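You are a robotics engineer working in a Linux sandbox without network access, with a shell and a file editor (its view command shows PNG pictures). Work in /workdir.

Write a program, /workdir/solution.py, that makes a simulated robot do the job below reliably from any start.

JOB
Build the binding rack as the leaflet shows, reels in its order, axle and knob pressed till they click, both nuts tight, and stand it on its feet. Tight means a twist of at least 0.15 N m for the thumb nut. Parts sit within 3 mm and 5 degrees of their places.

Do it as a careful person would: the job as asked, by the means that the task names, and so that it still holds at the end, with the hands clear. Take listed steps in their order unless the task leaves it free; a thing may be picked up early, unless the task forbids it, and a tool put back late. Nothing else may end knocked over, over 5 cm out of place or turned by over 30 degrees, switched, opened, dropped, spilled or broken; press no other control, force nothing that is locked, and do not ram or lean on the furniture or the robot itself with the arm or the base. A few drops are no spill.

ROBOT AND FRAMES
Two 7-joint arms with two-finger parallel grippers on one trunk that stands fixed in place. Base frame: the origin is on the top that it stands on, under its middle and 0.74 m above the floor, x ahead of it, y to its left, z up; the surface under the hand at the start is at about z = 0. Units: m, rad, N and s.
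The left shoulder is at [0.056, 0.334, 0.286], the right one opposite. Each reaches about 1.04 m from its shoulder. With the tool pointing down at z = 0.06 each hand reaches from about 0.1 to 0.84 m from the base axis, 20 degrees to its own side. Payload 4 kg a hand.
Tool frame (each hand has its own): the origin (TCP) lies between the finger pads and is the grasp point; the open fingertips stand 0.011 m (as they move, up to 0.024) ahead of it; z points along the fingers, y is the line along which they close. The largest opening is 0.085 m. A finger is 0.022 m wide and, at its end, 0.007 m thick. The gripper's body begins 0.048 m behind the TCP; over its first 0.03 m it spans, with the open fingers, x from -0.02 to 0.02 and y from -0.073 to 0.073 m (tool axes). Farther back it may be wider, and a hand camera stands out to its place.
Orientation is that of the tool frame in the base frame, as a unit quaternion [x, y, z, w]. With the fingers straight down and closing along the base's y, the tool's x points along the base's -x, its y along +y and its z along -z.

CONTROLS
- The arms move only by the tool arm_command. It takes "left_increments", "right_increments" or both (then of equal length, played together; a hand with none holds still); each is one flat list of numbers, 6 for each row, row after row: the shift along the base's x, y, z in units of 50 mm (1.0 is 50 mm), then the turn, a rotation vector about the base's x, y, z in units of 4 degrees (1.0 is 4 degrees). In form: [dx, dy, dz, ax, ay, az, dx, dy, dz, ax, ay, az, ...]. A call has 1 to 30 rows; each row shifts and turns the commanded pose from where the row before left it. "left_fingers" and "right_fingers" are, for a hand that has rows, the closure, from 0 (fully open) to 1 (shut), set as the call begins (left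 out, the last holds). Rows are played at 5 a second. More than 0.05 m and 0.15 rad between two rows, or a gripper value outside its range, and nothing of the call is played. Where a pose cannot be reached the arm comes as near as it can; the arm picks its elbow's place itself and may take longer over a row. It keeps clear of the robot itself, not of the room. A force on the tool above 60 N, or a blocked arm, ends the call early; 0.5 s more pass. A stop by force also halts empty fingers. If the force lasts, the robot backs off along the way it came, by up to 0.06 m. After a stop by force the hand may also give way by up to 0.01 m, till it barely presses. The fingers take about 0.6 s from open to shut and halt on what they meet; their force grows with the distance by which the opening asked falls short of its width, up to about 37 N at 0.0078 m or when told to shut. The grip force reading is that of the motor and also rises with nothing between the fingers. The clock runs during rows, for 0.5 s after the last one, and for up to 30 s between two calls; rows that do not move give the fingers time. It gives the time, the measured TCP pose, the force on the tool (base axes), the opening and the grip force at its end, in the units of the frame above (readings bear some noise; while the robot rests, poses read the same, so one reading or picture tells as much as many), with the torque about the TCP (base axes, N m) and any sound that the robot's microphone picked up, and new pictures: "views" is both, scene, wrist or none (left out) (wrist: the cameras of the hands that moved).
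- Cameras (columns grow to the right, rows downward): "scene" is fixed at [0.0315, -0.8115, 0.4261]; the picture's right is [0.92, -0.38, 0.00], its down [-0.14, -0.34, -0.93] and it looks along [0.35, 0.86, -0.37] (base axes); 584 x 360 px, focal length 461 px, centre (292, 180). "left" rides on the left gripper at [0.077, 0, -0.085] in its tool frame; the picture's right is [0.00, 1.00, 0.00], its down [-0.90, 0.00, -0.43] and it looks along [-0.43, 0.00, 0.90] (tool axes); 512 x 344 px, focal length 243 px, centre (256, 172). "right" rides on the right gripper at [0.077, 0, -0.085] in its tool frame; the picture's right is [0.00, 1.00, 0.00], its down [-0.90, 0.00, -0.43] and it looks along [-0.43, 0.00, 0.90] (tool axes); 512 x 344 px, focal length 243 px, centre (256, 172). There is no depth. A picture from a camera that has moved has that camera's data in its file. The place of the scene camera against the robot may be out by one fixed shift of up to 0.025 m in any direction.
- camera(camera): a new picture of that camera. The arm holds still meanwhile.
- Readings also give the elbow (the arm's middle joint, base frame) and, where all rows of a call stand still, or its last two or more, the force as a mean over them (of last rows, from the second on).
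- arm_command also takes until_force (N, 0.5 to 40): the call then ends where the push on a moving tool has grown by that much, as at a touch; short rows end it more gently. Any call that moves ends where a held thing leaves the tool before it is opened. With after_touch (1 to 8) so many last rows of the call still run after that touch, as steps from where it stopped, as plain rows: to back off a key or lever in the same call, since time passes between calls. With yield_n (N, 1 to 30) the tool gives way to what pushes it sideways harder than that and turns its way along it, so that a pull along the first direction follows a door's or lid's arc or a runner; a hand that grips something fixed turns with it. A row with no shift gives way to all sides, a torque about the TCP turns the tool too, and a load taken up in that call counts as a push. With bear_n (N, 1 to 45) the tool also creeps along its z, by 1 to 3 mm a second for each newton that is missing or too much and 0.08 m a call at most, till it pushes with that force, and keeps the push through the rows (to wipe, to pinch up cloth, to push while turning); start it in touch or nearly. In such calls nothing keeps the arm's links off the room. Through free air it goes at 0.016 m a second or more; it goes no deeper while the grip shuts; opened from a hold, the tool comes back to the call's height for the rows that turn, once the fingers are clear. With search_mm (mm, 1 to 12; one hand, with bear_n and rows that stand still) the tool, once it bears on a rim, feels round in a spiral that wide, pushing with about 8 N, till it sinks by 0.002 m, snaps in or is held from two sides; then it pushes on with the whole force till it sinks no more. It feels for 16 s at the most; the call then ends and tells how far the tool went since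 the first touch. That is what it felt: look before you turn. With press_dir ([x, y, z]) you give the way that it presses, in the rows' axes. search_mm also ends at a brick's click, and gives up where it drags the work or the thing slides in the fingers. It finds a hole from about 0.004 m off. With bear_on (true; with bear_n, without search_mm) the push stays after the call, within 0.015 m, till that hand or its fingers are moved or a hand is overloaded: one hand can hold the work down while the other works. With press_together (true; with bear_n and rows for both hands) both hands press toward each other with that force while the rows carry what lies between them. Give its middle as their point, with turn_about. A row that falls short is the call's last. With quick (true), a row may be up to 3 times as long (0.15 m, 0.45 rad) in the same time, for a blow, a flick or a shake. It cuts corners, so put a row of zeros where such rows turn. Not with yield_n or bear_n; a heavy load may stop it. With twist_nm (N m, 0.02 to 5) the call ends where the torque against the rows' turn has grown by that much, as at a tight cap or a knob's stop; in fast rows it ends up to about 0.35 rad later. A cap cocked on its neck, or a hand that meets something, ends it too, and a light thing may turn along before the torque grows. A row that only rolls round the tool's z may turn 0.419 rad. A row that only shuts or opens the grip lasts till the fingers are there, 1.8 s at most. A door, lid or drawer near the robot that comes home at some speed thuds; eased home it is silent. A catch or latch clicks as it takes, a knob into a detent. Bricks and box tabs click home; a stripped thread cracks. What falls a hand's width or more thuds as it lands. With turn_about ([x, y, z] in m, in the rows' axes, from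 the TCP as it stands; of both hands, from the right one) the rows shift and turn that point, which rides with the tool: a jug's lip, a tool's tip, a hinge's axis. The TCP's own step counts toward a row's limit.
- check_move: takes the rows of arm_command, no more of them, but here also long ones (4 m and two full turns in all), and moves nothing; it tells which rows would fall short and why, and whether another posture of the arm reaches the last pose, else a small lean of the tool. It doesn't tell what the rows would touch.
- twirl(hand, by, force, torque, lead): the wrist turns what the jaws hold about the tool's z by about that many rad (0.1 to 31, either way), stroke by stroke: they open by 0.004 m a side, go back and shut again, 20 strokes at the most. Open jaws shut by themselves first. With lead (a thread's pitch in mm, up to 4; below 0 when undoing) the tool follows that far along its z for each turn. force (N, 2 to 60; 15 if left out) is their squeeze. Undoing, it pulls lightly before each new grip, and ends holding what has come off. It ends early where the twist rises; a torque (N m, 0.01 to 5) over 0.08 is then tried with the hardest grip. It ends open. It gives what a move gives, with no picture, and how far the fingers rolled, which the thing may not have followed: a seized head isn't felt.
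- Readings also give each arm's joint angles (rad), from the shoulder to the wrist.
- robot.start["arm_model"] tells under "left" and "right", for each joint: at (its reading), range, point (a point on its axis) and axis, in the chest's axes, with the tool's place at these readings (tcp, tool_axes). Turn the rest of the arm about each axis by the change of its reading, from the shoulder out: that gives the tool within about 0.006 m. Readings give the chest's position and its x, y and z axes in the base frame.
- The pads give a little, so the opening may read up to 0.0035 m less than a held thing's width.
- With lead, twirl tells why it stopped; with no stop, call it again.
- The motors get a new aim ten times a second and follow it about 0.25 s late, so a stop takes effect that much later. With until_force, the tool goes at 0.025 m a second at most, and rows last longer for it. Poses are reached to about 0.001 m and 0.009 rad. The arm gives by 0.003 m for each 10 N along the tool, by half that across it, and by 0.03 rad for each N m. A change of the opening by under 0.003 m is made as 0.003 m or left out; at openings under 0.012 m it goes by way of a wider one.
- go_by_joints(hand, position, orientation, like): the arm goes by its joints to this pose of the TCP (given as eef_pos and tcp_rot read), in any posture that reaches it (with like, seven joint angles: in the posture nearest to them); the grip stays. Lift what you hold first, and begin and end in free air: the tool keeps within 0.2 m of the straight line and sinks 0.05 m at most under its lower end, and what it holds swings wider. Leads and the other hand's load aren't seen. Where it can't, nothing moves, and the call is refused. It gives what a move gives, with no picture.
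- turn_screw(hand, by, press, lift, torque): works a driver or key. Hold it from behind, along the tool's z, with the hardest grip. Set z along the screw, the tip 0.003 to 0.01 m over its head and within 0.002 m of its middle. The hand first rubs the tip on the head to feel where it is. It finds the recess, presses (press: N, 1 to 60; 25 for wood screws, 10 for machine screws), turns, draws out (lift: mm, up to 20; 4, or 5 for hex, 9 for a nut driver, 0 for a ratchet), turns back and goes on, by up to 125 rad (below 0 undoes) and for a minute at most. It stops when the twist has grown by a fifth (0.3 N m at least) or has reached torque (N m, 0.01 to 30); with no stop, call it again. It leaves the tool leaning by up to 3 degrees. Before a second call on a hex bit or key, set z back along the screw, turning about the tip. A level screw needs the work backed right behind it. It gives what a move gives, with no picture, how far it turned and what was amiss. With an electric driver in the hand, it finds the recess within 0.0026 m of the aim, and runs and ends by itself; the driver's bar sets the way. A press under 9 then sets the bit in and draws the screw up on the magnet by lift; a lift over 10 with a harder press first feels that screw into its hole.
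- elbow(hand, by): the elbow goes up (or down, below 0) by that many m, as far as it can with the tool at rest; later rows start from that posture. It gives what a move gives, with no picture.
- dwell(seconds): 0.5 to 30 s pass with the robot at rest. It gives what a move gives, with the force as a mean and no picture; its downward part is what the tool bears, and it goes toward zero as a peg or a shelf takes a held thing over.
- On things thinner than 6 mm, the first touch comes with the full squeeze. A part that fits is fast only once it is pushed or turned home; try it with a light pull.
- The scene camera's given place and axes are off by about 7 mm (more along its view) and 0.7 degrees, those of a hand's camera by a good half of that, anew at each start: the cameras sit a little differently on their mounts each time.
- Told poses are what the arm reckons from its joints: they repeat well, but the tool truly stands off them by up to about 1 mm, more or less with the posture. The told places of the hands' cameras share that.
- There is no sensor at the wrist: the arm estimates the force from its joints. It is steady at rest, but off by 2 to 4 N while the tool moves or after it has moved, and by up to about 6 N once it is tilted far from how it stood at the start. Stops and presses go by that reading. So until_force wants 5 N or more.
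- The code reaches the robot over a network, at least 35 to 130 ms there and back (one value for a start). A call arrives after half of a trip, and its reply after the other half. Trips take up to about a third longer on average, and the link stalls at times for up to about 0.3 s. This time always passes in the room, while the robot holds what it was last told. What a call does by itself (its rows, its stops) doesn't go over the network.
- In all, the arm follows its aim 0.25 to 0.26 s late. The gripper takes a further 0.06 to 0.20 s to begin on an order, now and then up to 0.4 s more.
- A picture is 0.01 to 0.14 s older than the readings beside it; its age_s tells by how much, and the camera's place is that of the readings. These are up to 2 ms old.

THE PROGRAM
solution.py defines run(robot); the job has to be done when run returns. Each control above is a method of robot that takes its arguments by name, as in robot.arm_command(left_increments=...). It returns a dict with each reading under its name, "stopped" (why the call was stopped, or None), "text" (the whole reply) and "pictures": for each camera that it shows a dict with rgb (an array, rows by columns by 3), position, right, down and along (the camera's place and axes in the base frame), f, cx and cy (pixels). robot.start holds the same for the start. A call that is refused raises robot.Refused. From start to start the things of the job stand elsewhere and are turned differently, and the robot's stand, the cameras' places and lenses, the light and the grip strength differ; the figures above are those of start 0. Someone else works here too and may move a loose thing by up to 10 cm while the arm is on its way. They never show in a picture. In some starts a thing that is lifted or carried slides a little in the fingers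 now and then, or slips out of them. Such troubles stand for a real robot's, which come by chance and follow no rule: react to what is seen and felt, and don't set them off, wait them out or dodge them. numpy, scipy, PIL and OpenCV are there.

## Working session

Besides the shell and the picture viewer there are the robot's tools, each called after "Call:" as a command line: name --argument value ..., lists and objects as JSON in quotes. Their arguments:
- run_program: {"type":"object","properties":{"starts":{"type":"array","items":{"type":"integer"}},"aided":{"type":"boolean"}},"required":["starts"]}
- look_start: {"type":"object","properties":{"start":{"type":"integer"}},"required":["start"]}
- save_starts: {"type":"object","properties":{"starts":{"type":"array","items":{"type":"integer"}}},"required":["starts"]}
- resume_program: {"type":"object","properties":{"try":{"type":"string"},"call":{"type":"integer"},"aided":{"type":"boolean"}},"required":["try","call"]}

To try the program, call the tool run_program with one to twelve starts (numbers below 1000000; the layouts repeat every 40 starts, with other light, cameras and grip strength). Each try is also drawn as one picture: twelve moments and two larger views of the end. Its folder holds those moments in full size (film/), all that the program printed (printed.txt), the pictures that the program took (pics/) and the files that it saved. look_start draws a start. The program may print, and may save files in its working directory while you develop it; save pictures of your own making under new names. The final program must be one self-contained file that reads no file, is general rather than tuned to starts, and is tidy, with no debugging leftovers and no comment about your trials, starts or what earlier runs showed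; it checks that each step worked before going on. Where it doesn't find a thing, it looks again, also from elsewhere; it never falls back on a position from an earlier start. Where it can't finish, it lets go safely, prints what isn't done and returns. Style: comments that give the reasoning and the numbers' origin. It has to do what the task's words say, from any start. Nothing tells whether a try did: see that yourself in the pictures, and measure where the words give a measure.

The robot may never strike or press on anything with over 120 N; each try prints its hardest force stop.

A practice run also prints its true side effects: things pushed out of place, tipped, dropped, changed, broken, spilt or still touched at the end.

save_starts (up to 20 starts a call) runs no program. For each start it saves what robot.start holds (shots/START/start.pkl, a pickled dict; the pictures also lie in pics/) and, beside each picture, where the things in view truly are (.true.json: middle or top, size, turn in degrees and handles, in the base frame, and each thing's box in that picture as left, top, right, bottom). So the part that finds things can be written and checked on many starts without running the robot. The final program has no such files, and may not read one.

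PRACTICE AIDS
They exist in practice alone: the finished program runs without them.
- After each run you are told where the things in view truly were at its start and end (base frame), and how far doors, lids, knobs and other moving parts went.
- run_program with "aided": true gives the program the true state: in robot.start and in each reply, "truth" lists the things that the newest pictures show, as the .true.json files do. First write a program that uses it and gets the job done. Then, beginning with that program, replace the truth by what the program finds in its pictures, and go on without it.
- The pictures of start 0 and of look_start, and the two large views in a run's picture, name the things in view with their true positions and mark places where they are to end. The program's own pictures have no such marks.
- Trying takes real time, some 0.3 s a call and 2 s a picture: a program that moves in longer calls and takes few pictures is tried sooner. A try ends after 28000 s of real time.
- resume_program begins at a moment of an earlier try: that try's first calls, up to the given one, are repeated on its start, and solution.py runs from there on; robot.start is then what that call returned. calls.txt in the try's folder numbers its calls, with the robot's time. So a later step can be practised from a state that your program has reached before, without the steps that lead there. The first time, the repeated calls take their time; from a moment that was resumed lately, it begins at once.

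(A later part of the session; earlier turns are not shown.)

```bash
cd /workdir && cat src/c_things.py src/d_view.py src/e_motion.py
```

```text
# ------------------------------------------------------------------ the things on the bench
def circle(radius, count, middle=(0, 0, 0)):
    """Points of a level circle, and their outward normals."""
    normals = np.array([level(a) for a in (np.arange(count) + 0.5) * 2 * np.pi / count])
    return middle + radius * normals, normals


def border(corners, spacing):
    """Points along a level, anticlockwise polygon, clear of its corners, and their normals."""
    points, normals = [], []
    for a, b in zip(corners, np.roll(corners, -1, axis=0)):
        count = max(1, int(np.linalg.norm(b - a) / spacing))
        points += [a + (b - a) * share for share in (np.arange(count) + 1) / (count + 1)]
        normals += [np.cross(unit(b - a), Z)] * count
    return np.array(points), np.array(normals)


def cylinder_outline(eye, radius, bottom, top, roundings=(0, 0)):
    """The silhouette of an upright cylinder: points, tangents and directions out of it."""
    rim, normals = circle(radius, 12 + int(radius / 0.001))
    faces_eye = ((eye - rim) * normals).sum(1) > 0
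    points, tangents, out = [], [], []
    for z, up, rounding in zip((bottom, top), (-1, 1), roundings):
        # It runs along a rim where just one of the two faces there shows.
        shows = faces_eye != (up * (eye[2] - z) > 0)
        tangents.append(np.cross(Z, normals[shows]))
        out.append(normals[shows] + up * Z)
        # On a rounded rim, it runs where the ray grazes the rounding.
        core = rim[shows] + z * Z - rounding * out[-1]
        grazed = unit(np.cross(tangents[-1], core - eye))
        points.append(core + rounding * grazed * np.sign((grazed * out[-1]).sum(1, keepdims=True)))
    if np.hypot(*eye[:2]) > 1.5 * radius:
        zs = line([bottom], [top], 0.005)[1:-1]
        for sign in (-1, 1):
            normal = level(heading(eye) + sign * np.arccos(radius / np.hypot(*eye[:2])))
            points.append(radius * normal + zs * Z)
            tangents.append(np.tile(Z, (len(zs), 1)))
            out.append(np.tile(normal, (len(zs), 1)))
    return np.vstack(points), np.vstack(tangents), np.vstack(out)


CHEEK_SHAPE = np.array(
    [(-STEM_HALF, BAR_TOP, 0), (-BAR_HALF, BAR_TOP, 0), (-BAR_HALF, FOOT, 0), (BAR_HALF, FOOT, 0),
     (BAR_HALF, BAR_TOP, 0), (STEM_HALF, BAR_TOP, 0)]
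    + [(STEM_HALF * np.cos(a), STEM_TOP * np.sin(a), 0) for a in np.linspace(0, np.pi, 13)])
HOLDER_SHAPE = np.array([(-1, -1, 0), (1, -1, 0), (1, 1, 0), (-1, 1, 0)]) * [*HOLDER_HALF, 0]
# The sheet's own frame (x to the right, y up the page) on its stand, which faces along -x.
SHEET = Pose((0, 0, 0.007), np.column_stack([-Y, turn(Y, -LEAFLET_SLOPE) @ X, turn(Y, -LEAFLET_SLOPE) @ Z]))
SHEET_SHAPE = np.array([(-0.5, 0, 0), (0.5, 0, 0), (0.5, 1, 0), (-0.5, 1, 0)]) * [LEAFLET_W, LEAFLET_H, 0]
BOARDS = {'frame': (CHEEK_SHAPE, BOARD), 'cheek': (CHEEK_SHAPE, BOARD), 'holder': (HOLDER_SHAPE, HOLDER_H)}
HOLES = {'frame': [(0 * Z, 0.0042)], 'cheek': [(0 * Z, 0.006)] + [(rod, 0.0038) for rod in RODS], 'holder': []}
AXLE_PIECES = [(COLLAR_R, AXLE_STUB, AXLE_STUB + COLLAR_H), (AXLE_R, AXLE_STUB + COLLAR_H, AXLE_LENGTH)]
HOLDER_SEATS = [('axle', Pose((SOCKET_X, 0, HOLDER_H - AXLE_STUB)))] + [
    ('sleeve', Pose((x, 0, HOLDER_H))) for x in PEG_XS]
SMALL_PARTS = {'spacer': 5, 'nut': 2, 'knob': 1}


@functools.cache
def own_balls(kind):
    """Spheres that fill a thing, in its own frame."""
    if kind == 'leaflet':
        # The sheet rises from its foot along x; its stand fills the room behind it.
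        sheet = [SHEET.at((x, y, -0.010)) for y in np.linspace(0.008, LEAFLET_H - 0.008, 14)
                 for x in np.linspace(-1, 1, 19) * (LEAFLET_W / 2 - 0.01)]
        stand = [(x, y, z) for y in (-0.195, 0.195) for z in np.arange(0.015, 0.24, 0.028)
                 for x in np.arange(0.04 + z / np.tan(LEAFLET_SLOPE), 0.21, 0.028)]
        return balls(sheet + stand, 0.018)
    if kind == 'holder':
        (x, y), pegs = HOLDER_HALF, [(x, 0, z) for x in PEG_XS for z in np.arange(0.02, PEG_TOP, 0.006)]
        return np.vstack([slab_balls(-x, x, -y, y, HOLDER_H), balls(pegs, 0.004)])
    if kind in BOARDS:
        rods = [balls(line(rod + BOARD * Z, rod + (TIP_Z - 0.002) * Z, 0.006), ROD_R + 0.0005)
                for rod in RODS if kind == 'frame']
        return np.vstack([slab_balls(-BAR_HALF, BAR_HALF, FOOT, BAR_TOP, BOARD),
                          slab_balls(-STEM_HALF, STEM_HALF, BAR_TOP - 0.01, STEM_TOP, BOARD)] + rods)
    radius, height, _ = TURNED[kind]
    if height > 3 * radius:
        return balls(line(0.6 * radius * Z, (height - 0.6 * radius) * Z, radius), 1.08 * radius)
    r = min(height / 2, 0.008)
    return np.vstack([balls(circle(radius - r, int(4 * radius / r), z * Z)[0], r + 0.001)
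                      for z in np.unique([r, height / 2, height - r])]
                     + [balls(height / 2 * Z, min(radius, height / 2))])


class Thing:
    """A part, the holder or the leaflet. Its origin is on its underside, with z up.

    A thing that sits on another one rides with it: its seat is then its pose on that carrier.
    """

    def __init__(self, kind, pose, colour=None):
        self.kind, self.colour = kind, colour
        self.name = f'{colour} {kind}' if colour else kind
        self.carrier, self.seat, self.riders = None, pose, []
        self.lost = False            # it is not where the pose says
        self.turned = 0.0            # how far a nut has been screwed on
        self.gripped = None          # the fingers' opening when they took it

    @property
    def pose(self):
        return self.carrier.pose @ self.seat if self.carrier else self.seat

    @pose.setter
    def pose(self, pose):
        self.seat = self.carrier.pose.inverse() @ pose if self.carrier else pose

    def put_on(self, carrier, seat):
        """Make it a rider of a carrier, or (None) a loose thing again."""
        if self.carrier:
            self.carrier.riders.remove(self)
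        if carrier:
            carrier.riders.append(self)
        self.carrier, self.seat = carrier, seat

    @property
    def height(self):
        return {**BOARDS, **TURNED, 'leaflet': (0, 0)}[self.kind][1]

    @property
    def middle(self):
        return self.pose.at((0, (FOOT + STEM_TOP) / 2 * (self.kind in ('frame', 'cheek')), self.height / 2))

    @property
    def fallen(self):
        return abs(self.pose.R[2, 2]) < 0.5

    def balls(self):
        own = own_balls(self.kind)
        return balls(self.pose.at(own[:, :3]), own[:, 3])

    def boxes(self, pose):
        """Boxes round it and its riders, for it standing at this pose."""
        if self.kind in BOARDS:
            top = TIP_Z if self.kind == 'frame' else BOARD
            own = [box(-BAR_HALF, BAR_HALF, FOOT, BAR_TOP, 0, BOARD, pose),
                   box(-STEM_HALF, STEM_HALF, BAR_TOP, STEM_TOP, 0, BOARD, pose)]
            own += [box(x - ROD_R, x + ROD_R, y - ROD_R, y + ROD_R, 0, top, pose) for x, y, _ in RODS]
        else:
            # Two crossed boxes hug a round part better than one.
            r = TURNED[self.kind][0]
            own = [box(-r, r, -0.7 * r, 0.7 * r, 0, self.height, pose),
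                   box(-0.7 * r, 0.7 * r, -r, r, 0, self.height, pose)]
        return own + [b for rider in self.riders for b in rider.boxes(pose @ rider.seat)]

    def outline(self, eye):
        """The edges that show from eye: points, tangents and directions out of the thing."""
        pose = self.pose
        eye = pose.local(eye)
        if self.kind == 'leaflet':
            points, out = border(SHEET_SHAPE, 0.01)
            points, tangents, out = SHEET.at(points), np.cross(Z, out) @ SHEET.R.T, out @ SHEET.R.T
        elif self.kind in BOARDS:
            # A board's sides lie in shade or in light, so only its top face has sure edges.
            points, out = border(BOARDS[self.kind][0], 0.005)
            for middle, radius in HOLES[self.kind] * (not self.riders and not self.carrier):
                rim, normals = circle(radius, 10, middle)
                points, out = np.vstack([points, rim]), np.vstack([out, -normals])
            points = points + self.height * Z * (eye[2] > 0)
            tangents = np.cross(Z, out)
        else:
            pieces = AXLE_PIECES if self.kind == 'axle' else [
                (TURNED[self.kind][0], 0, self.height, ROUNDINGS.get(self.kind, (0, 0)))]
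            points, tangents, out = map(np.vstack, zip(*(cylinder_outline(eye, *p) for p in pieces)))
            if self.kind == 'reel':
                # The tape is wound narrower than the flanges, so only their rims count.
                rims = tangents[:, 2] == 0
                points, tangents, out = points[rims], tangents[rims], out[rims]
            if self.kind == 'axle' and not self.fallen:
                # The shaft hides the far part of the collar. Its own sides, steel against
                # grey, are too vague to outvote the collar, so only their ends count.
                behind = (points @ flat(eye) < 0) & (np.abs(points @ level(heading(eye) + np.pi / 2)) < 0.007)
                up = points[:, 2] - AXLE_STUB - COLLAR_H
                keep = np.where(up > 0, (up < 0.03) | (points[:, 2] > AXLE_LENGTH - 0.015), ~behind)
                points, tangents, out = points[keep], tangents[keep], out[keep]
        return pose.at(points), tangents @ pose.R.T, out @ pose.R.T


def spheres_of(things):
    return np.vstack([thing.balls() for thing in things] + [np.zeros((0, 4))])


@contextlib.contextmanager
def supposing(thing, pose):
    """Think of a thing as being somewhere else for a moment."""
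    seat, thing.pose = thing.seat, pose
    try:
        yield
    finally:
        thing.seat = seat


# ------------------------------------------------------------------------------- pictures
class View:
    """One picture, with the camera's true pose and what hides parts of it.

    mount is this camera's error on its mount (shift and turn in its own axes). It is shared
    between the camera's views, so calibrating it corrects them all.
    """

    def __init__(self, picture, mount, tool, opening, robot_parts):
        self.rgb = picture['rgb']
        self.smooth = cv2.GaussianBlur(self.rgb.astype(np.float32), (0, 0), 0.7)
        axes = np.array([picture['right'], picture['down'], picture['along']]).T
        self.told = Pose(picture['position'], Rotation.from_matrix(axes).as_matrix())
        self.f, self.centre = picture['f'], np.array([picture['cx'], picture['cy']]) - 0.5
        self.mount, self.tool, self.opening, self.robot_parts = mount, tool, opening, robot_parts

    @property
    def camera(self):
        return self.told @ Pose(self.mount[:3], from_rotvec(self.mount[3:]))

    def project(self, points):
        local = self.camera.local(points)
        return self.centre + self.f * local[..., :2] / np.maximum(local[..., 2:], 1e-3)

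    def at_height(self, pixels, z):
        """Where the rays through these pixels meet a level plane."""
        camera, pixels = self.camera, np.asarray(pixels, float)
        rays = np.concatenate([(pixels - self.centre) / self.f, np.ones_like(pixels[..., :1])], -1) @ camera.R.T
        return camera.p + rays * (z - camera.p[2]) / np.minimum(rays[..., 2:], -1e-3)

    def sample(self, points, image=None):
        """Colours at a two-dimensional array of points."""
        return read(self.smooth if image is None else image, self.project(points))

    def sees(self, points, blockers=None, border=3):
        """Which points are in the picture and not behind the fingers, the robot or blockers."""
        shape, points = np.shape(points)[:-1], np.reshape(points, (-1, 3))
        pixels, eye = self.project(points), self.camera.p
        seen = ((pixels > border) & (pixels < np.array(self.rgb.shape[1::-1]) - 1 - border)).all(1)
        inside = np.flatnonzero(seen)
        start = self.tool.local(eye)
        span = self.tool.local(points[inside]) - start
        span[np.abs(span) < 1e-9] = 1e-9
        for pose, half in hand_boxes(self.opening)[:5]:
            a, b = (pose.p - half - 0.0015 - start) / span, (pose.p + half + 0.0015 - start) / span
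            enter, leave = np.minimum(a, b).max(1), np.maximum(a, b).min(1)
            seen[inside[(enter < leave) & (enter < 1) & (leave > 0)]] = False
        spheres = self.robot_parts if blockers is None else np.vstack([self.robot_parts, blockers])
        rays, to_spheres = (points[inside] - eye).astype(np.float32), (spheres[:, :3] - eye).astype(np.float32)
        lengths = np.linalg.norm(rays, axis=1, keepdims=True)
        along = rays / lengths @ to_spheres.T
        limit = np.sqrt(np.maximum((to_spheres ** 2).sum(1) - spheres[:, 3] ** 2, 0)).astype(np.float32)
        seen[inside[((along > limit) & (along < lengths)).any(1)]] = False
        return seen.reshape(shape)


def read(image, pixels):
    pixels = np.clip(pixels, -1e4, 1e4).astype(np.float32)
    return cv2.remap(image, pixels[..., 0], pixels[..., 1], cv2.INTER_LINEAR, borderMode=cv2.BORDER_REPLICATE)


def plane_grid(xs, ys, z=0.0):
    """Points of a level grid: x along the rows' index, y along the columns'."""
    return np.stack([*np.meshgrid(xs, ys, indexing='ij'), np.full((len(xs), len(ys)), z)], -1)


def hsv(colours):
    """Hue in degrees (red lies at 0, from -60 up), saturation and brightness."""
    colours = np.asarray(colours, np.float32)
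    h, s, v = cv2.cvtColor(colours.reshape(-1, 1, 3), cv2.COLOR_RGB2HSV).reshape(-1, 3).T
    return (a.reshape(colours.shape[:-1]) for a in (np.where(h > 315, h - 360, h), s, v))


def find_corner(views):
    """x of the wall ahead and y of the wall on the left (None where not seen).

    Both run along the base's axes, and show as lines where grey bench meets brown panelling.
    """
    cell = 0.005
    xs, ys = np.arange(-0.1, 0.9, cell), np.arange(-0.7, 0.95, cell)
    grid, votes = plane_grid(xs, ys), [np.zeros(len(xs)), np.zeros(len(ys))]
    for view in views:
        hue, saturation, bright = hsv(view.sample(grid))
        seen = view.sees(grid)
        bench = seen & (saturation < 0.35) & (bright > 30)
        wall = seen & (saturation > 0.55) & (hue > 5) & (hue < 42)
        for axis in (0, 1):
            edge = np.all([np.roll(bench, k, axis) for k in (1, 3, 6)]
                          + [np.roll(wall, -k, axis) for k in (1, 3, 6, 15)], axis=0)
            votes[axis] += edge.sum(1 - axis)
    corner = []
    for values, count, least in zip((xs, ys), votes, (0.6, 0.36)):
        count = np.convolve(count * (values > least) * (values < values[-16]), [1, 1, 1], 'same')
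        corner.append(values[count.argmax()] if count.max() > 20 else None)
    return corner


# ------------------------------------------------------------------------ moving the hands
class Way:
    """A planned run of one hand through some poses, with its first and last posture."""

    def __init__(self, cost, hand, poses, q, q_end, tag):
        self.cost, self.hand, self.poses, self.q, self.q_end, self.tag = cost, hand, poses, q, q_end, tag


class Hands:
    """The robot's controls, with planning against what is known of the bench."""

    def __init__(self, robot):
        self.robot, self.reading = robot, robot.start
        self.arms = {hand: Arm(robot.start, hand) for hand in HANDS}
        self.mounts = {hand: np.zeros(6) for hand in HANDS}
        self.held = dict.fromkeys(HANDS)         # the thing in each hand
        self.hold = dict.fromkeys(HANDS)         # and its pose in the tool frame
        self.way_out = dict.fromkeys(HANDS)      # see withdraw()
        self.things = []
        self.heard = []
        # Until they are seen, the walls count as just clear of the arms, and all up to the
        # top of the axle as solid.
        reach = np.vstack([self.body(hand) for hand in HANDS])
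        self.corner = (reach[:, :2] + reach[:, 3:]).max(0).clip(min=(0.64, 0.39))
        self.floor = 0.23

    # ---- state
    def pose(self, hand):
        return Pose(self.reading[hand + '_eef_pos'],
                    Rotation.from_quat(self.reading[hand + '_tcp_rot']).as_matrix())

    def joints(self, hand):
        return np.array(self.reading[hand + '_joint angles'])

    def opening(self, hand):
        return self.reading[hand + '_gripper_width']

    def force(self, hand):
        return np.array(self.reading[hand + '_ft_force'])

    def body(self, hand):
        return self.arms[hand].body(self.joints(hand), self.opening(hand))

    def call(self, control, **arguments):
        self.reading = getattr(self.robot, control)(**arguments)
        self.heard += [text[6:].strip() for text in self.reading['text'].splitlines()
                       if text.startswith('heard:')]
        for hand, thing in self.held.items():
            if thing is not None:
                thing.pose = self.pose(hand) @ self.hold[hand]
        return self.reading['stopped']

    def view(self, hand, picture):
        return View(picture, self.mounts[hand], self.pose(hand), self.opening(hand),
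                    np.vstack([MAST, self.arms[hand].column, self.body(other(hand))]))

    def look(self, hand):
        """A picture from this hand, once it has come to rest."""
        self.rest(hand)
        return self.view(hand, self.robot.camera(camera=hand)['pictures'][hand])

    # ---- straight moves
    def rows(self, hand, rows, **options):
        """Play rows of (shift, rotation vector); gives the reason if the call was stopped."""
        rows = np.reshape(rows, (-1, 6)) / np.repeat([0.05, np.radians(4)], 3)
        for first in range(0, len(rows), 30):
            options[hand + '_increments'] = rows[first:first + 30].ravel().tolist()
            stopped = self.call('arm_command', **options)
            if stopped:
                return stopped
        return None

    def rest(self, hand, rows=1, **options):
        return self.rows(hand, np.zeros((rows, 6)), **options)

    def move(self, hand, goal, step=0.02, touch=None):
        """Go straight to a pose. With touch (N), stop at such a push and tell if there was one."""
        now = self.pose(hand)
        change = np.append(goal.p - now.p, to_rotvec(goal.R @ now.R.T))
        shift, spin = now.distance(goal)
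        count = int(max(shift / step, spin / 0.08)) + 1
        # Shorter first and last rows keep the lagging arm on the line and let it settle.
        shares = np.r_[0.5, np.ones(count - 1), 0.35, 0.15] / count
        stopped = self.rows(hand, np.outer(shares, change), **({'until_force': touch} if touch else {}))
        self.check_hold(hand)
        if stopped and not (touch and 'as much as was asked' in stopped):
            raise Trouble(f'the {hand} hand was {stopped}')
        if not stopped and not touch and self.pose(hand).distance(goal)[0] > 0.006:
            raise Trouble(f'the {hand} hand fell short of its goal')
        return bool(stopped)

    def settle(self, hand, goal, point=(0, 0, 0)):
        """Go to a pose, and bring one point of the tool frame as near to its place as can be.

        The controller ignores changes of under about 1 mm, so each correction rides on a
        small hop.
        """
        self.move(hand, goal)
        for _ in range(3):
            self.rest(hand)
            error = goal.at(point) - self.pose(hand).at(point)
            if np.linalg.norm(error) < 0.0007:
                break
            self.rows(hand, [[*(error + 0.0015 * Z), 0, 0, 0], [0, 0, -0.0015, 0, 0, 0]])

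    def roll(self, hand, angle, step=0.4, **options):
        """Roll about the tool's z, in rows of at most step; gives the reason if it was stopped."""
        count = int(abs(angle) / step) + 1
        return self.rows(hand, [[0, 0, 0, *self.pose(hand).R[:, 2] * angle / count]] * count + [[0] * 6], **options)

    def press(self, hand):
        """Push down harder and harder, then ease off; tells whether there was a click.

        The arm is springy, so that a step of 2 mm adds about 5 N. Push fits take 45 N at most.
        """
        self.heard.clear()
        top, free, steps = self.pose(hand).p[2], self.force(hand)[2], 0
        while not self.clicked() and self.force(hand)[2] - free < 50 and steps < 20:
            if self.rows(hand, [[0, 0, -0.002, 0, 0, 0], [0] * 6]):
                return self.clicked()
            steps += 1
        spring = self.pose(hand).p[2] - (top - 0.002 * steps)
        self.rows(hand, [[0, 0, spring / 4, 0, 0, 0]] * 4 + [[0] * 6])
        return self.clicked()

    def clicked(self):
        return any('snap' in sound or 'click' in sound for sound in self.heard)

    def set_opening(self, hand, opening):
        if abs(self.opening(hand) - opening) > 0.002 or opening == 0:
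            self.rest(hand, **{hand + '_fingers': float(np.clip(1 - opening / FULL_OPENING, 0, 1))})

    def check_hold(self, hand):
        thing = self.held[hand]
        if thing is not None and self.opening(hand) < min(thing.gripped - 0.003, 0.7 * thing.gripped):
            self.held[hand] = None
            thing.lost = True
            raise Trouble(f'the {thing.name} slipped out of the {hand} hand')

    def withdraw(self, hand):
        """Leave close quarters by the way in: straight up to a height, then to a pose.

        Whoever takes the hand close to something notes these in way_out, with the opening
        for empty fingers, so that it also gets out when a step breaks off.
        """
        if self.way_out[hand]:
            opening, height, pose = self.way_out[hand]
            if self.held[hand] is None:
                self.set_opening(hand, opening)
            if self.pose(hand).p[2] < height - 0.003:
                self.move(hand, self.pose(hand).raised(height - self.pose(hand).p[2]), step=0.012)
            self.move(hand, pose)
            self.way_out[hand] = None

    # ---- planning
    def room(self, hand, opening=None, load=None, mate=None, others=None, without=None):
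        """The obstacles for one arm.

        load is (thing, its pose in the tool frame), and mate the thing that it goes onto or
        comes off. others are spheres for the other arm, if that is not where it will be.
        without is a thing to leave out.
        """
        if load is None and self.held[hand] is not None:
            load = self.held[hand], self.hold[hand]
        gone = load[0] if load else without
        carried = [gone, *gone.riders] if gone else []
        mates = [t for t in ([mate, *mate.riders] if mate else []) if t not in carried]
        return Room(self.arms[hand], spheres_of(t for t in self.things if t not in carried + mates and not t.lost),
                    np.vstack([MAST, self.body(other(hand)) if others is None else others]),
                    self.corner, self.floor, self.opening(hand) if opening is None else opening,
                    load[0].boxes(load[1]) if load else [], spheres_of(mates))

    def ways(self, hand, options, **room):
        """Plan options of (cost, poses, tag); gives each option's best Way, the best first."""
        ways = {}
        if options:
            for cost, k, *ends in self.room(hand, **room).postures([o[:2] for o in options], self.joints(hand)):
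                _, poses, tag = options[k]
                across = max(0, poses[-1].p[1] * (-1 if hand == 'left' else 1))
                ways.setdefault(k, Way(cost + 4 * across, hand, poses, *ends, tag))
        return sorted(ways.values(), key=lambda way: way.cost)

    def travel(self, hand, q):
        """Go by the joints to a posture; False if no way is found.

        The controller has its own idea of what is too near to the robot. Where it refuses a
        move, a new way is sought with a wider berth.
        """
        arm = self.arms[hand]
        for berth in (0.02, 0.05, 0.08):
            path = self.room(hand, others=self.body(other(hand)) + [0, 0, 0, berth]).path(self.joints(hand), q)
            if path is None:
                return False
            try:
                for node in path:
                    for stage in self.stages(arm, self.joints(hand), node):
                        _, _, p, R = arm.forward(stage)
                        stopped = self.call('go_by_joints', hand=hand, position=p.tolist(), like=stage.tolist(),
                                            orientation=Rotation.from_matrix(R).as_quat().tolist())
                        self.check_hold(hand)
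                        if stopped:
                            raise Trouble(f'the {hand} arm was {stopped}')
                return True
            except self.robot.Refused:
                continue
        return False

    @classmethod
    def stages(cls, arm, q0, q1):
        """Split a joint move until it keeps well within what go_by_joints allows (0.2 m off
        the straight line, 0.05 m under its lower end), so that it has no cause for a detour."""
        p = arm.forward(np.linspace(q0, q1, 11))[2]
        off = np.linalg.norm(p - np.linspace(p[0], p[-1], 11), axis=1).max()
        if off < 0.1 and p[:, 2].min() > min(p[0, 2], p[-1, 2]) - 0.025:
            return [q1]
        return cls.stages(arm, q0, (q0 + q1) / 2) + cls.stages(arm, (q0 + q1) / 2, q1)

    def reach(self, ways):
        """Go to the first pose of the best of these ways that a path leads to, if any."""
        return next((way for way in ways[:6] if self.travel(way.hand, way.q)), None)

    def view_options(self, target, distance, sides, leans=(0.0,)):
        """Poses that put a point in the middle of the picture; the first side is preferred."""
        options = []
        for side, lean in itertools.product(sides, leans):
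            R = tool_axes(side, lean)
            pose = Pose(target - R @ (CAMERA_AT + distance * CAMERA_ALONG), R)
            options.append((abs(wrap(side - sides[0])) + 2 * abs(lean - leans[0]), [pose], None))
        return options


def other(hand):
    return HANDS[1 - HANDS.index(hand)]
```

```bash
cd /workdir && cat src/f_fit.py src/g_find.py src/h_look.py
```

```text
# --------------------------------------------------------- measuring things by their edges
# How far a thing may be from where it is thought to be: shifts (m) and turns (rad).
ON_BENCH = np.array([0.02, 0.02, 1e-5, 1e-5, 1e-5, 0.2])
MOUNT_PLAY = np.array([0.004, 0.004, 0.008, 0.007, 0.007, 0.007])


def find_edges(view, points, tangents, out, reach):
    """Search across each outline point for the sharpest change of colour.

    Gives how far outward it lies (px), its contrast, and how many pixels the outline
    would move outward for a shift of the point along each axis.
    """
    camera = view.camera
    local = camera.local(points)
    slope = view.f / local[:, 2, None, None] * (
        camera.R.T[:2] - (local[:, :2] / local[:, 2:])[:, :, None] * camera.R.T[2])
    along = unit(np.einsum('nij,nj->ni', slope, tangents))
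    normals = along[:, ::-1] * (1, -1)
    normals *= np.sign(np.einsum('ni,nij,nj->n', normals, slope, out))[:, None]
    steps = np.arange(-reach - 0.75, reach + 0.76, 0.25)
    across = view.project(points)[:, None] + steps[:, None] * normals[:, None]
    profile = sum(read(view.smooth, across + k * along[:, None]) for k in (-1, 0, 1)) / 3
    change = np.linalg.norm(profile[:, 6:] - profile[:, :-6], axis=2)
    steps = steps[3:-3]
    best = (change * np.exp(-0.5 * (steps / reach) ** 2)).argmax(1)
    # The middle of the peak's upper half is steadier than its very top.
    peak = change[np.arange(len(best)), best]
    mass = np.maximum(change - 0.6 * peak[:, None], 0) * (np.abs(steps - steps[best, None]) <= 1.5) + 1e-9
    contrast = peak * ((best > 0) & (best < len(steps) - 1))
    return mass @ steps / mass.sum(1), contrast, np.einsum('ni,nij->nj', normals, slope)


def pad_outline(view):
    """The far edges and the tips of the finger pads, in the form of Thing.outline."""
    tip, half = finger_reach(view.opening) - 0.0004, FINGER_HALF - 0.0002
    edges = [(line((-half, y, tip - 0.005), (-half, y, tip - 0.026), 0.003), Z, -X) for y in (-1, 1)]
    edges += [(line((-0.007, y, tip), (0.007, y, tip), 0.002), X, Z) for y in (-1, 1)]
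    points, tangents, out = (np.vstack([np.broadcast_to(edge[k], edge[0].shape) for edge in edges])
                             for k in range(3))
    return view.tool.at(points * (1, view.opening / 2, 1)), tangents @ view.tool.R.T, out @ view.tool.R.T


def fit(views, things, scene, play=ON_BENCH, tool=None, reaches=(8, 5, 3, 2, 2), calibrate=False):
    """Move things, with their riders, till their outlines lie on the edges in the views.

    scene is all that may hide them. play says how freely each thing moves along and about
    the base's axes, or those of the tool that holds it. With calibrate, the cameras' mounts
    are fitted too: far things tell their turn, and the hand's own pads their shift. Gives
    for each thing the number of outline points in view, and the share that lie on an edge.
    """
    axes = tool.R if tool else np.eye(3)
    pivots = [tool.p if tool else thing.middle for thing in things]
    spheres = {t: t.balls() for t in scene if not t.lost}
    pieces = [(k, piece, np.vstack([np.zeros((0, 4))] + [
                  spheres[t] for t in spheres if t not in (piece, piece.carrier)]))
              for k, thing in enumerate(things) for piece in [thing, *thing.riders]]
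    pieces += [(-1, None, None)] * calibrate
    mounts = list({id(view.mount): view.mount for view in views}.values()) if calibrate else []
    # Blur makes outlines look a little wide or narrow: a seventh unknown for each thing.
    spread = np.concatenate([np.append(play, 0.5)] * len(things) + [MOUNT_PLAY] * len(mounts))
    total = np.concatenate([np.zeros(7 * len(things))] + mounts)

    def equations(view, reach, k, piece, hiding):
        """Gains, misses, weights and owners for a piece of thing k in one view; k = -1 is the pads."""
        camera = view.camera
        edges = pad_outline(view) if k < 0 else piece.outline(camera.p)
        seen = slice(None) if k < 0 else view.sees(edges[0], hiding, border=reach + 2)
        points, tangents, out = (a[seen] for a in edges)
        if len(points) < 4:
            return None
        miss, contrast, gain = find_edges(view, points, tangents, out, reach * (2 if k < 0 else 1))
        J = np.zeros((len(points), len(total)))
        if k >= 0:
            J[:, 7 * k:7 * k + 7] = np.hstack(
                [gain @ axes, np.cross(points - pivots[k], gain) @ axes, np.ones((len(points), 1))])
            miss = miss - total[7 * k + 6]
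        for m, mount in enumerate(mounts):
            if mount is view.mount:
                J[:, 7 * len(things) + 6 * m:][:, :6] = -np.hstack(
                    [gain @ camera.R, np.cross(points - camera.p, gain) @ camera.R])
        return J, miss, np.clip((contrast - 3) / 12, 0, 1), np.full(len(points), k)

    for reach in reaches:
        parts = list(filter(None, (equations(view, reach, *piece) for view in views for piece in pieces)))
        if not parts:
            return [(0, 0.0)] * len(things)
        J, miss, weight, owner = map(np.concatenate, zip(*parts))
        step = np.zeros(len(total))
        for scale in np.geomspace(reach, 0.2 * reach, 6):
            robust = weight / (1 + ((miss - J @ step) / scale) ** 2)
            step = np.linalg.solve(J.T @ (robust[:, None] * J) + np.diag(spread ** -2),
                                   J.T @ (robust * miss) - total / spread ** 2)
        total += step
        for k, (thing, pivot) in enumerate(zip(things, pivots)):
            shift, spin = axes @ step[7 * k:7 * k + 3], from_rotvec(axes @ step[7 * k + 3:7 * k + 6])
            thing.pose = Pose(pivot + shift, spin) @ thing.pose.moved(-pivot)
            pivots[k] = pivot + shift
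        for m, mount in enumerate(mounts):
            mount += step[7 * len(things) + 6 * m:][:6]
    on_edge = (np.abs(miss - J @ step) < 0.8) & (weight > 0.25)
    return [((owner == k).sum(), on_edge[owner == k].sum() / max((owner == k).sum(), 1))
            for k in range(len(things))]


def refit(views, thing, scene, plays=(ON_BENCH,), tool=None):
    """Correct one thing's pose, if most of its outline is found; None if too little is in view.

    A wide search can latch onto a neighbour's edge and a narrow one fall short, so several
    are tried. A wider search, or more play, has to do clearly better to count.
    """
    before = best = thing.pose
    best_share, most = 0.55, 0
    for play, reaches in itertools.product(plays, ((3, 2, 2), (6, 4, 3, 2), (10, 6, 4, 3, 2))):
        thing.pose = before
        count, share = fit(views, [thing], scene, play, tool, reaches)[0]
        most = max(most, count)
        if count >= 8 and share > best_share:
            best, best_share = thing.pose, share + 0.07
    thing.pose = best
    return best is not before if most >= 8 else None


# ---------------------------------------------------------------- finding things by colour
CELL = 0.002


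def balanced(view):
    """The picture with the bench's grey set to 100, whatever the light and the colour cast."""
    _, saturation, bright = hsv(view.smooth[:200:4, ::4])
    grey = view.smooth[:200:4, ::4][(saturation < 0.25) & (bright > 50) & (bright < 200)]
    return view.smooth * (100 / np.median(grey, axis=0) if len(grey) > 200 else 0.85).astype(np.float32)


class Map:
    """A patch of the bench from above, at height z: the median of the views that see it.

    What stands higher shows at another place in each view, and so drops out.
    """

    def __init__(self, views, low, high, z, hiding):
        self.grid = plane_grid(np.arange(low[0], high[0], CELL), np.arange(low[1], high[1], CELL), z)
        size, hiding, layers = self.grid.shape[1::-1], spheres_of(hiding), []
        coarse = cv2.resize(self.grid, (size[0] // 4, size[1] // 4), interpolation=cv2.INTER_AREA)
        for view in views:
            layers.append(view.sample(self.grid, balanced(view)))
            layers[-1][cv2.resize(view.sees(coarse, hiding).astype(np.float32), size) < 0.99] = np.inf
        layers = np.sort(layers, axis=0)
        count = np.isfinite(layers).sum(0, keepdims=True)
        self.seen = count[0, :, :, 0] > 0
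        self.rgb = sum(np.take_along_axis(layers, k.clip(0), 0)[0] for k in ((count - 1) // 2, count // 2)) / 2
        self.rgb[~self.seen] = 100
        self.hue, self.saturation, self.bright = hsv(self.rgb)

    def mean(self, values, stencil):
        """Mean of values under a stencil laid on each cell, and the share of it that is seen."""
        def under(a):
            return cv2.filter2D(a.astype(np.float32), -1, (stencil / stencil.sum()).astype(np.float32),
                                borderType=cv2.BORDER_CONSTANT)
        share = under(self.seen)
        return under(values * self.seen) / np.maximum(share, 0.01), share

    def match(self, values, inside, outside):
        """How much more of values lies inside a shape than round it; 0 where little is seen."""
        (within, share), (around, _) = self.mean(values, inside), self.mean(values, outside)
        return (within - around) * np.clip(share / 0.8, 0, 1)

    def looks_like(self, thing):
        """How much each cell has the colour of this thing, from 0 to 1."""
        if thing.kind in BOARDS:
            return (self.hue > 15) & (self.hue < 39) & (self.saturation > 0.3) & (self.saturation < 0.75)
        if thing.kind == 'reel':
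            return has_colour(self.hue, self.saturation, thing.colour)
        return np.minimum(np.abs(np.log(self.against_bench())).max(2) / 0.35, 1)

    def against_bench(self):
        """Each cell's colour over that of the bench round it, which may lie in shadow."""
        rgb = self.rgb.clip(1, 255)
        return rgb / cv2.medianBlur(rgb.astype(np.uint8), 29)

    def peaks(self, score, least):
        """Cells of the local best scores, the best first."""
        top, cells = (score == cv2.dilate(score, np.ones((21, 21)))) & (score > least), []
        for cell in sorted(zip(*np.nonzero(top)), key=lambda cell: -score[cell]):
            if all(np.hypot(*np.subtract(cell, better)) > 10 for better in cells):
                cells.append(cell)
        return cells


def ring(inner, outer):
    reach = int(outer / CELL)
    distance = np.hypot(*np.mgrid[-reach:reach + 1, -reach:reach + 1]) * CELL
    return (distance >= inner) & (distance <= outer)


def resting_poses(kind, fallen=False):
    """A thing's attitudes on the bench, over the origin. A fallen one has its own x up."""
    if kind in BOARDS:
        return [lying(0 * Z, yaw) for yaw in np.radians(np.arange(0, 180 if kind == 'holder' else 360, 6))]
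    if not fallen:
        return [Pose()]
    radius, height, _ = TURNED[kind]
    side = Pose((height / 2, 0, radius + 0.002 * (kind == 'axle')), turn(Y, -np.pi / 2))
    return [lying(0 * Z, yaw) @ side
            for yaw in np.radians(np.arange(0, 360 if kind == 'axle' else 180, 4 if height > 0.05 else 15))]


def find_shapes(bench, model, poses, least):
    """Places where the bench shows a thing's shape and colour: (score, thing), the best first."""
    if model.kind in BOARDS:
        shape = BOARDS[model.kind][0]
    else:
        shape = np.vstack([circle(TURNED[model.kind][0], 16, z * Z)[0] for z in (0, model.height)])
    values, reach = bench.looks_like(model), 75
    best, best_pose = np.zeros(values.shape, np.float32), np.zeros(values.shape, int)
    for k, pose in enumerate(poses):
        corners = np.round(pose.at(shape)[:, 1::-1] / CELL + reach).astype(np.int32)
        inside = np.zeros((2 * reach + 1,) * 2, np.uint8)
        cv2.fillPoly(inside, [corners if model.kind in BOARDS else cv2.convexHull(corners)], 1)
        score = bench.match(values, inside, cv2.dilate(inside, ring(0, 0.016).astype(np.uint8)) - inside)
        best_pose[score > best] = k
        best = np.maximum(best, score)
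    return [(best[cell], Thing(model.kind, poses[best_pose[cell]].moved(flat(bench.grid[cell])), model.colour))
            for cell in bench.peaks(best, least)]


def has_colour(hue, saturation, colour):
    return (np.abs(hue - REEL_HUES[colour]) < {'red': 13, 'yellow': 9}.get(colour, 25)) & (saturation > 0.3)


def find_reels(bench):
    found = []
    for colour in REEL_HUES:
        score = bench.match(has_colour(bench.hue, bench.saturation, colour), ring(0.008, 0.027), ring(0.042, 0.054))
        found += [(score[cell], Thing('reel', lying(flat(bench.grid[cell])), colour))
                  for cell in bench.peaks(score, 0.6)]
    return found


def find_small_parts(bench):
    """Spacers, nuts and the knob: spots that differ from the bench round them.

    Against the bench, brass has at least 1.5 times as much green as blue. A spacer has
    at least 1.14 times as much red as green, and the knob is just dark.
    """
    ratio = bench.against_bench()
    score = bench.match(bench.looks_like(Thing('spacer', Pose())), ring(0, 0.011), ring(0.021, 0.029))
    tints = np.dstack([bench.mean(ratio[..., k], ring(0, 0.010))[0] for k in range(3)])
    found = []
    for cell in bench.peaks(score, 0.6):
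        red, green, blue = tints[cell]
        if green > 1.35 * blue or green < 0.75:
            kind = 'nut' if green > 1.35 * blue else 'spacer' if red > 1.075 * green else 'knob'
            found.append((score[cell], Thing(kind, lying(flat(bench.grid[cell])))))
    return found


def find_leaflet(views, corner):
    """Slide the sheet's border along the wall ahead till it is white inside and darker outside."""
    places = plane_grid(corner[0] - np.arange(0.15, 0.30, 0.006),
                        corner[1] - np.arange(0.2, BENCH_WIDTH - 0.2, 0.006)).reshape(-1, 3)
    points, out = border(SHEET_SHAPE, 0.03)
    score = np.zeros(len(places))
    for view in views:
        white = balanced(view).min(2)
        inside, outside = (view.sample(places[:, None] + SHEET.at(points + k * out), white) for k in (-0.007, 0.007))
        score += np.clip(inside - outside, -40, 40).mean(1)
    return Thing('leaflet', lying(places[score.argmax()]))


def read_leaflet(views, leaflet):
    """The reels' colours in their order, or None if the views leave any doubt."""
    sheet, colours = leaflet.pose @ SHEET, list(REEL_HUES)
    spots = sheet.at(np.array(LEAFLET_REELS)[:, None] + [(0, y, 0) for y in (-0.006, 0, 0.006)])
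    votes = np.zeros((4, 4))
    for view in views:
        hue, saturation, _ = hsv(view.sample(spots, balanced(view)))
        seen = view.sees(spots) & (sheet.local(view.camera.p)[2] > 0.1)
        for k, colour in enumerate(colours):
            votes[:, k] += (seen & has_colour(hue, saturation + 0.05, colour)).sum(1)
    first, second = np.sort(votes)[:, :-3:-1].T
    if len(set(votes.argmax(1))) == 4 and (first >= 3 + 2 * second).all():
        return [colours[k] for k in votes.argmax(1)]
    return None


def support(views, thing, scene):
    """The share of a thing's outline that lies on edges just where it is thought to be."""
    with supposing(thing, thing.pose):
        count, share = fit(views, [thing], scene, play=ON_BENCH.clip(max=0.001), reaches=(2.5,))[0]
    return share * min(1, count / 12)


def room_taken(thing, others, gap=0.0):
    """Whether a thing would stand where one of these things, or sets of spheres, is."""
    own = spheres_of([thing, *thing.riders])
    cloud = np.vstack([o if isinstance(o, np.ndarray) else o.balls() for o in others] + [np.zeros((0, 4))])
    apart = np.linalg.norm(own[:, None, :3] - cloud[:, :3], axis=2) - own[:, 3:] - cloud[:, 3]
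    return bool((apart < gap).any())


def detect(views, low, high, kinds, known, robot_parts, least_share=0.55):
    """Things of these kinds that stand on the bench between two corners, besides the known.

    Colour proposes them; they count once their outline fits. The likeliest come first.
    """
    tall = [t for t in known if t.height > 0.05 or t.kind in ('frame', 'leaflet')]
    proposals = []
    if kinds & {'cheek', 'holder', 'reel'}:
        bench = Map(views, low, high, 0.015, tall)
        proposals += find_reels(bench) if 'reel' in kinds else []
        for kind in sorted(kinds & {'cheek', 'holder'}):
            proposals += find_shapes(bench, Thing(kind, Pose()), resting_poses(kind), 0.66)
    if kinds & {'spacer', 'nut', 'knob'}:
        proposals += find_small_parts(Map(views, low, high, 0.008, tall))
    found = {}
    for score, thing in sorted(proposals, key=lambda proposal: -proposal[0]):
        if not room_taken(thing, [*known, *found, robot_parts], -0.012):
            count, share = fit(views, [thing], known, reaches=(6, 4, 3, 2))[0]
            if count >= 12 and share >= least_share:
                found[thing] = score * share
    return sorted(found, key=lambda thing: -found[thing])


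def locate(views, low, high, thing, known, robot_parts):
    """Where one missing thing lies between two corners, upright or fallen; None if nowhere."""
    tall = [t for t in known if t.height > 0.05 or t.kind in ('frame', 'leaflet')]
    bench = Map(views, low, high, min(TURNED.get(thing.kind, [BOARD])[0], 0.015), tall)
    best, best_share = None, 0.6
    for fallen in {'axle': [True]}.get(thing.kind, [False] + [True] * (thing.kind in TURNED)):
        proposals = [found.pose for _, found in find_shapes(bench, thing, resting_poses(thing.kind, fallen), 0.25)
                     if not room_taken(found, [*known, robot_parts], -0.012)]
        for pose, reaches in itertools.product(proposals[:5], ((4, 3, 2), (10, 6, 4, 3, 2))):
            with supposing(thing, pose):
                count, share = fit(views, [thing], known + thing.riders, reaches=reaches)[0]
                if count >= 20 and share > best_share:
                    best, best_share = thing.pose, share
    return best


def identify(views, corner, robot_parts):
    """All things of the job in a set of views, or None; calibrates the cameras on the way."""
    low, high = corner - (BENCH_DEPTH, BENCH_WIDTH), corner - 0.005
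    leaflet = find_leaflet(views, corner)
    fit(views, [leaflet], [], reaches=(10, 6, 4))
    large = detect(views, low, high, {'reel', 'cheek', 'holder'}, [leaflet], robot_parts, least_share=0)
    if sorted(t.name for t in large) != sorted(['cheek', 'cheek', 'holder'] + [c + ' reel' for c in REEL_HUES]):
        return None
    fit(views, large, large + [leaflet], reaches=(8, 6, 4, 3), calibrate=True)
    if fit(views, [leaflet], [], play=ON_BENCH.clip(min=0.002), reaches=(5, 3, 2))[0][1] < 0.5:
        return None
    # Of the two cheeks, the frame is the one with rods.
    frame = max((t for t in large if t.kind == 'cheek'), key=lambda cheek: sum(
        support(views, Thing('rod', cheek.pose @ Pose(rod)), [leaflet]) for rod in RODS))
    frame.kind = frame.name = 'frame'
    # The holder's board looks the same both ways round; the parts on it do not.
    holder = next(t for t in large if t.kind == 'holder')
    holder.pose = max((holder.pose @ lying(0 * Z, yaw) for yaw in (0, np.pi)), key=lambda pose: sum(
        support(views, Thing(kind, pose @ seat), [leaflet]) for kind, seat in HOLDER_SEATS))
    for kind, seat in HOLDER_SEATS:
        Thing(kind, seat).put_on(holder, seat)
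    things = [leaflet] + large + holder.riders
    found = detect(views, low, high, {'spacer', 'nut', 'knob'}, things, robot_parts)
    small = [t for kind, count in SMALL_PARTS.items() for t in [t for t in found if t.kind == kind][:count]]
    if len(small) < sum(SMALL_PARTS.values()):
        return None
    fit(views, large + small, things + small, reaches=(4, 3, 2, 2), calibrate=True)
    return things + small


# ------------------------------------------------------------------- keeping track of things
# A tour of the bench: hand, the point looked at, and the camera's heading in degrees. The
# headings differ widely, which is what tells a camera's mount error from a thing's place.
# The right arm goes first, since the left one may stand close by a wall not yet seen.
TOUR = [('right', (0.42, 0.10), -90), ('right', (0.18, -0.15), 0), ('right', (0.30, -0.45), 90),
        ('right', (0.48, -0.25), -135), ('left', (0.33, 0.0), 90), ('left', (0.13, 0.22), 0),
        ('left', (0.48, 0.36), -90), ('left', (0.20, 0.50), -45)]
# In the fingers a thing can slide along the pads and turn between them, but little else.
# Mostly it has not, and then its place is known better from the taking than one view can tell.
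IN_HAND = np.array([[0.0006, 0.0004, 0.0006, 0.005, 0.012, 0.005], [0.005, 0.0005, 0.005, 0.005, 0.15, 0.005]])


class Lookout(Hands):
    """Finds the things of the job, and finds them again."""

    def __init__(self, robot):
        super().__init__(robot)
        self.order, self.homes = None, {}
        self.fixtures = np.vstack([MAST] + [arm.column for arm in self.arms.values()])

    def all(self, kind):
        return [thing for thing in self.things if thing.kind == kind]

    def look_at(self, hand, point, side, distance=0.52):
        """A view of a point on the bench from about this heading, or None if out of reach."""
        point = np.append(np.minimum(point[:2], self.corner - 0.12), 0)
        sides = side + np.radians([0, 20, -20, 40, -40, 70, -70])
        options = [(cost + 8 * more, poses, tag) for more in (0, 0.06)
                   for cost, poses, tag in self.view_options(point, distance + more, sides, (0.0, 0.25))]
        return self.look(hand) if self.reach(self.ways(hand, options)) else None

    def survey(self):
        """Find the walls and all things, read the leaflet, and calibrate the cameras."""
        views = [self.view(hand, self.robot.start['pictures'][hand]) for hand in HANDS]
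        for shift in ((0, 0), (-0.06, 0.06), (0.06, -0.06)):
            for hand, point, side in TOUR:
                self.corner = np.array([old if new is None else new
                                        for old, new in zip(self.corner, find_corner(views))])
                view = self.look_at(hand, np.add(point, shift), np.radians(side) + 8 * shift[0])
                views += [view] if view else []
            self.things = identify(views, self.corner, self.fixtures) or []
            self.order = self.things and read_leaflet(views, self.all('leaflet')[0])
            if self.order:
                break
            # Something may have been moved meanwhile, so the next tour counts alone.
            views = views[-1:]
        else:
            raise Trouble('not all parts were found, or the leaflet could not be read')
        self.floor = 0.0
        self.find_homes()

    def find_homes(self):
        """Each hand waits high up on its own side, as far out as the wall allows."""
        for hand, sign in zip(HANDS, (1, -1)):
            options = [(10 * k / 8, [Pose(self.arms[hand].shoulder * (1, 1, 0) + 0.25 * level(a) + 0.45 * Z,
                                          tool_axes(a))], None)
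                       for k, a in enumerate(sign * np.radians(np.arange(45, -46, -15)))]
            self.homes[hand] = self.ways(hand, options, others=np.zeros((0, 4)))[0]

    def at_home(self, hand):
        """The arm's spheres when it is out of the other one's way."""
        return self.arms[hand].body(self.homes[hand].q, self.opening(hand))

    def go_home(self, hand):
        if np.abs(self.joints(hand) - self.homes[hand].q).max() > 0.3 and not self.reach([self.homes[hand]]):
            raise Trouble(f'the {hand} arm found no way back')

    def measure(self, view, thing):
        """Correct the pose of a thing that is not held; None if it is out of view."""
        found = refit([view], thing, self.things)
        if found is False:
            thing.lost = True
            raise Trouble(f'the {thing.name} is no longer where it was')
        return found

    def measure_hold(self, view, hand):
        """Correct the pose of the held thing in the fingers, where it shows."""
        thing, tool = self.held[hand], self.pose(hand)
        refit([view], thing, [], IN_HAND, tool)
        self.hold[hand] = tool.inverse() @ thing.pose

    def free_hands(self, point):
        """The empty hands, the one on this point's side first."""
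        return [hand for hand in HANDS[::1 if point[1] > 0 else -1] if self.held[hand] is None]

    def look_round(self, point, distance, count=3):
        """Views of a point from headings that lie at least 60 degrees apart."""
        views = []
        for hand in self.free_hands(point):
            self.go_home(other(hand))
            self.set_opening(hand, FULL_OPENING)
            options = [(2 * abs(lean) + 8 * more, poses, None) for more in (0, 0.08) for lean in (0.0, 0.3, -0.3)
                       for _, poses, _ in self.view_options(
                           point, distance + more, np.radians(np.arange(0, 360, 30)), [lean])]
            while len(views) < count:
                fresh = [option for option in options
                         if all(abs(wrap(option[1][0].yaw - view.tool.yaw)) > 1 for view in views)]
                if not self.reach(self.ways(hand, fresh)):
                    break
                views.append(self.look(hand))
            if len(views) == count:
                break
        return views

    def searches(self, point):
        """Ever wider searches round a point, as views and the corners of what they cover."""
        low, high = self.corner - (BENCH_DEPTH, BENCH_WIDTH), self.corner - 0.005
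        point = np.append(point[:2].clip(low + 0.05, high - 0.05), 0.02)
        for distance, reach in ((0.34, 0.17), (0.5, 0.4)):
            yield self.look_round(point, distance), (point[:2] - reach).clip(min=low), (point[:2] + reach).clip(max=high)
        views = []
        for hand, spot, side in TOUR:
            hand = hand if self.held[hand] is None else other(hand)
            self.go_home(other(hand))
            views += filter(None, [self.look_at(hand, spot, np.radians(side), 0.46)])
        yield views, low, high

    def find(self, thing, places):
        """Find a lost thing, at one of these places (carrier, seat) or else on the bench."""
        known = [t for t in self.things if not t.lost and t.carrier is not thing]
        last = thing.pose
        # While something tall is astray, the hands stay above it.
        self.floor = 0.23 if thing.kind in ('frame', 'holder') else 0.0
        for views, low, high in self.searches(thing.middle):
            shares = []
            for carrier, seat in places:
                thing.put_on(carrier, seat)
                refit(views, carrier or thing, known + thing.riders)
                shares.append((support(views, thing, known + thing.riders), carrier, thing.seat))
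            share, carrier, seat = max(shares, key=lambda entry: entry[0], default=(0, None, None))
            thing.put_on(None, last)
            if share < 0.6:
                carrier, seat = None, locate(views, low, high, thing, known, self.fixtures) if views else None
            if seat:
                thing.put_on(carrier, seat)
                thing.lost, self.floor = False, 0.0
                return
        raise Trouble(f'the {thing.name} is nowhere to be seen')
```

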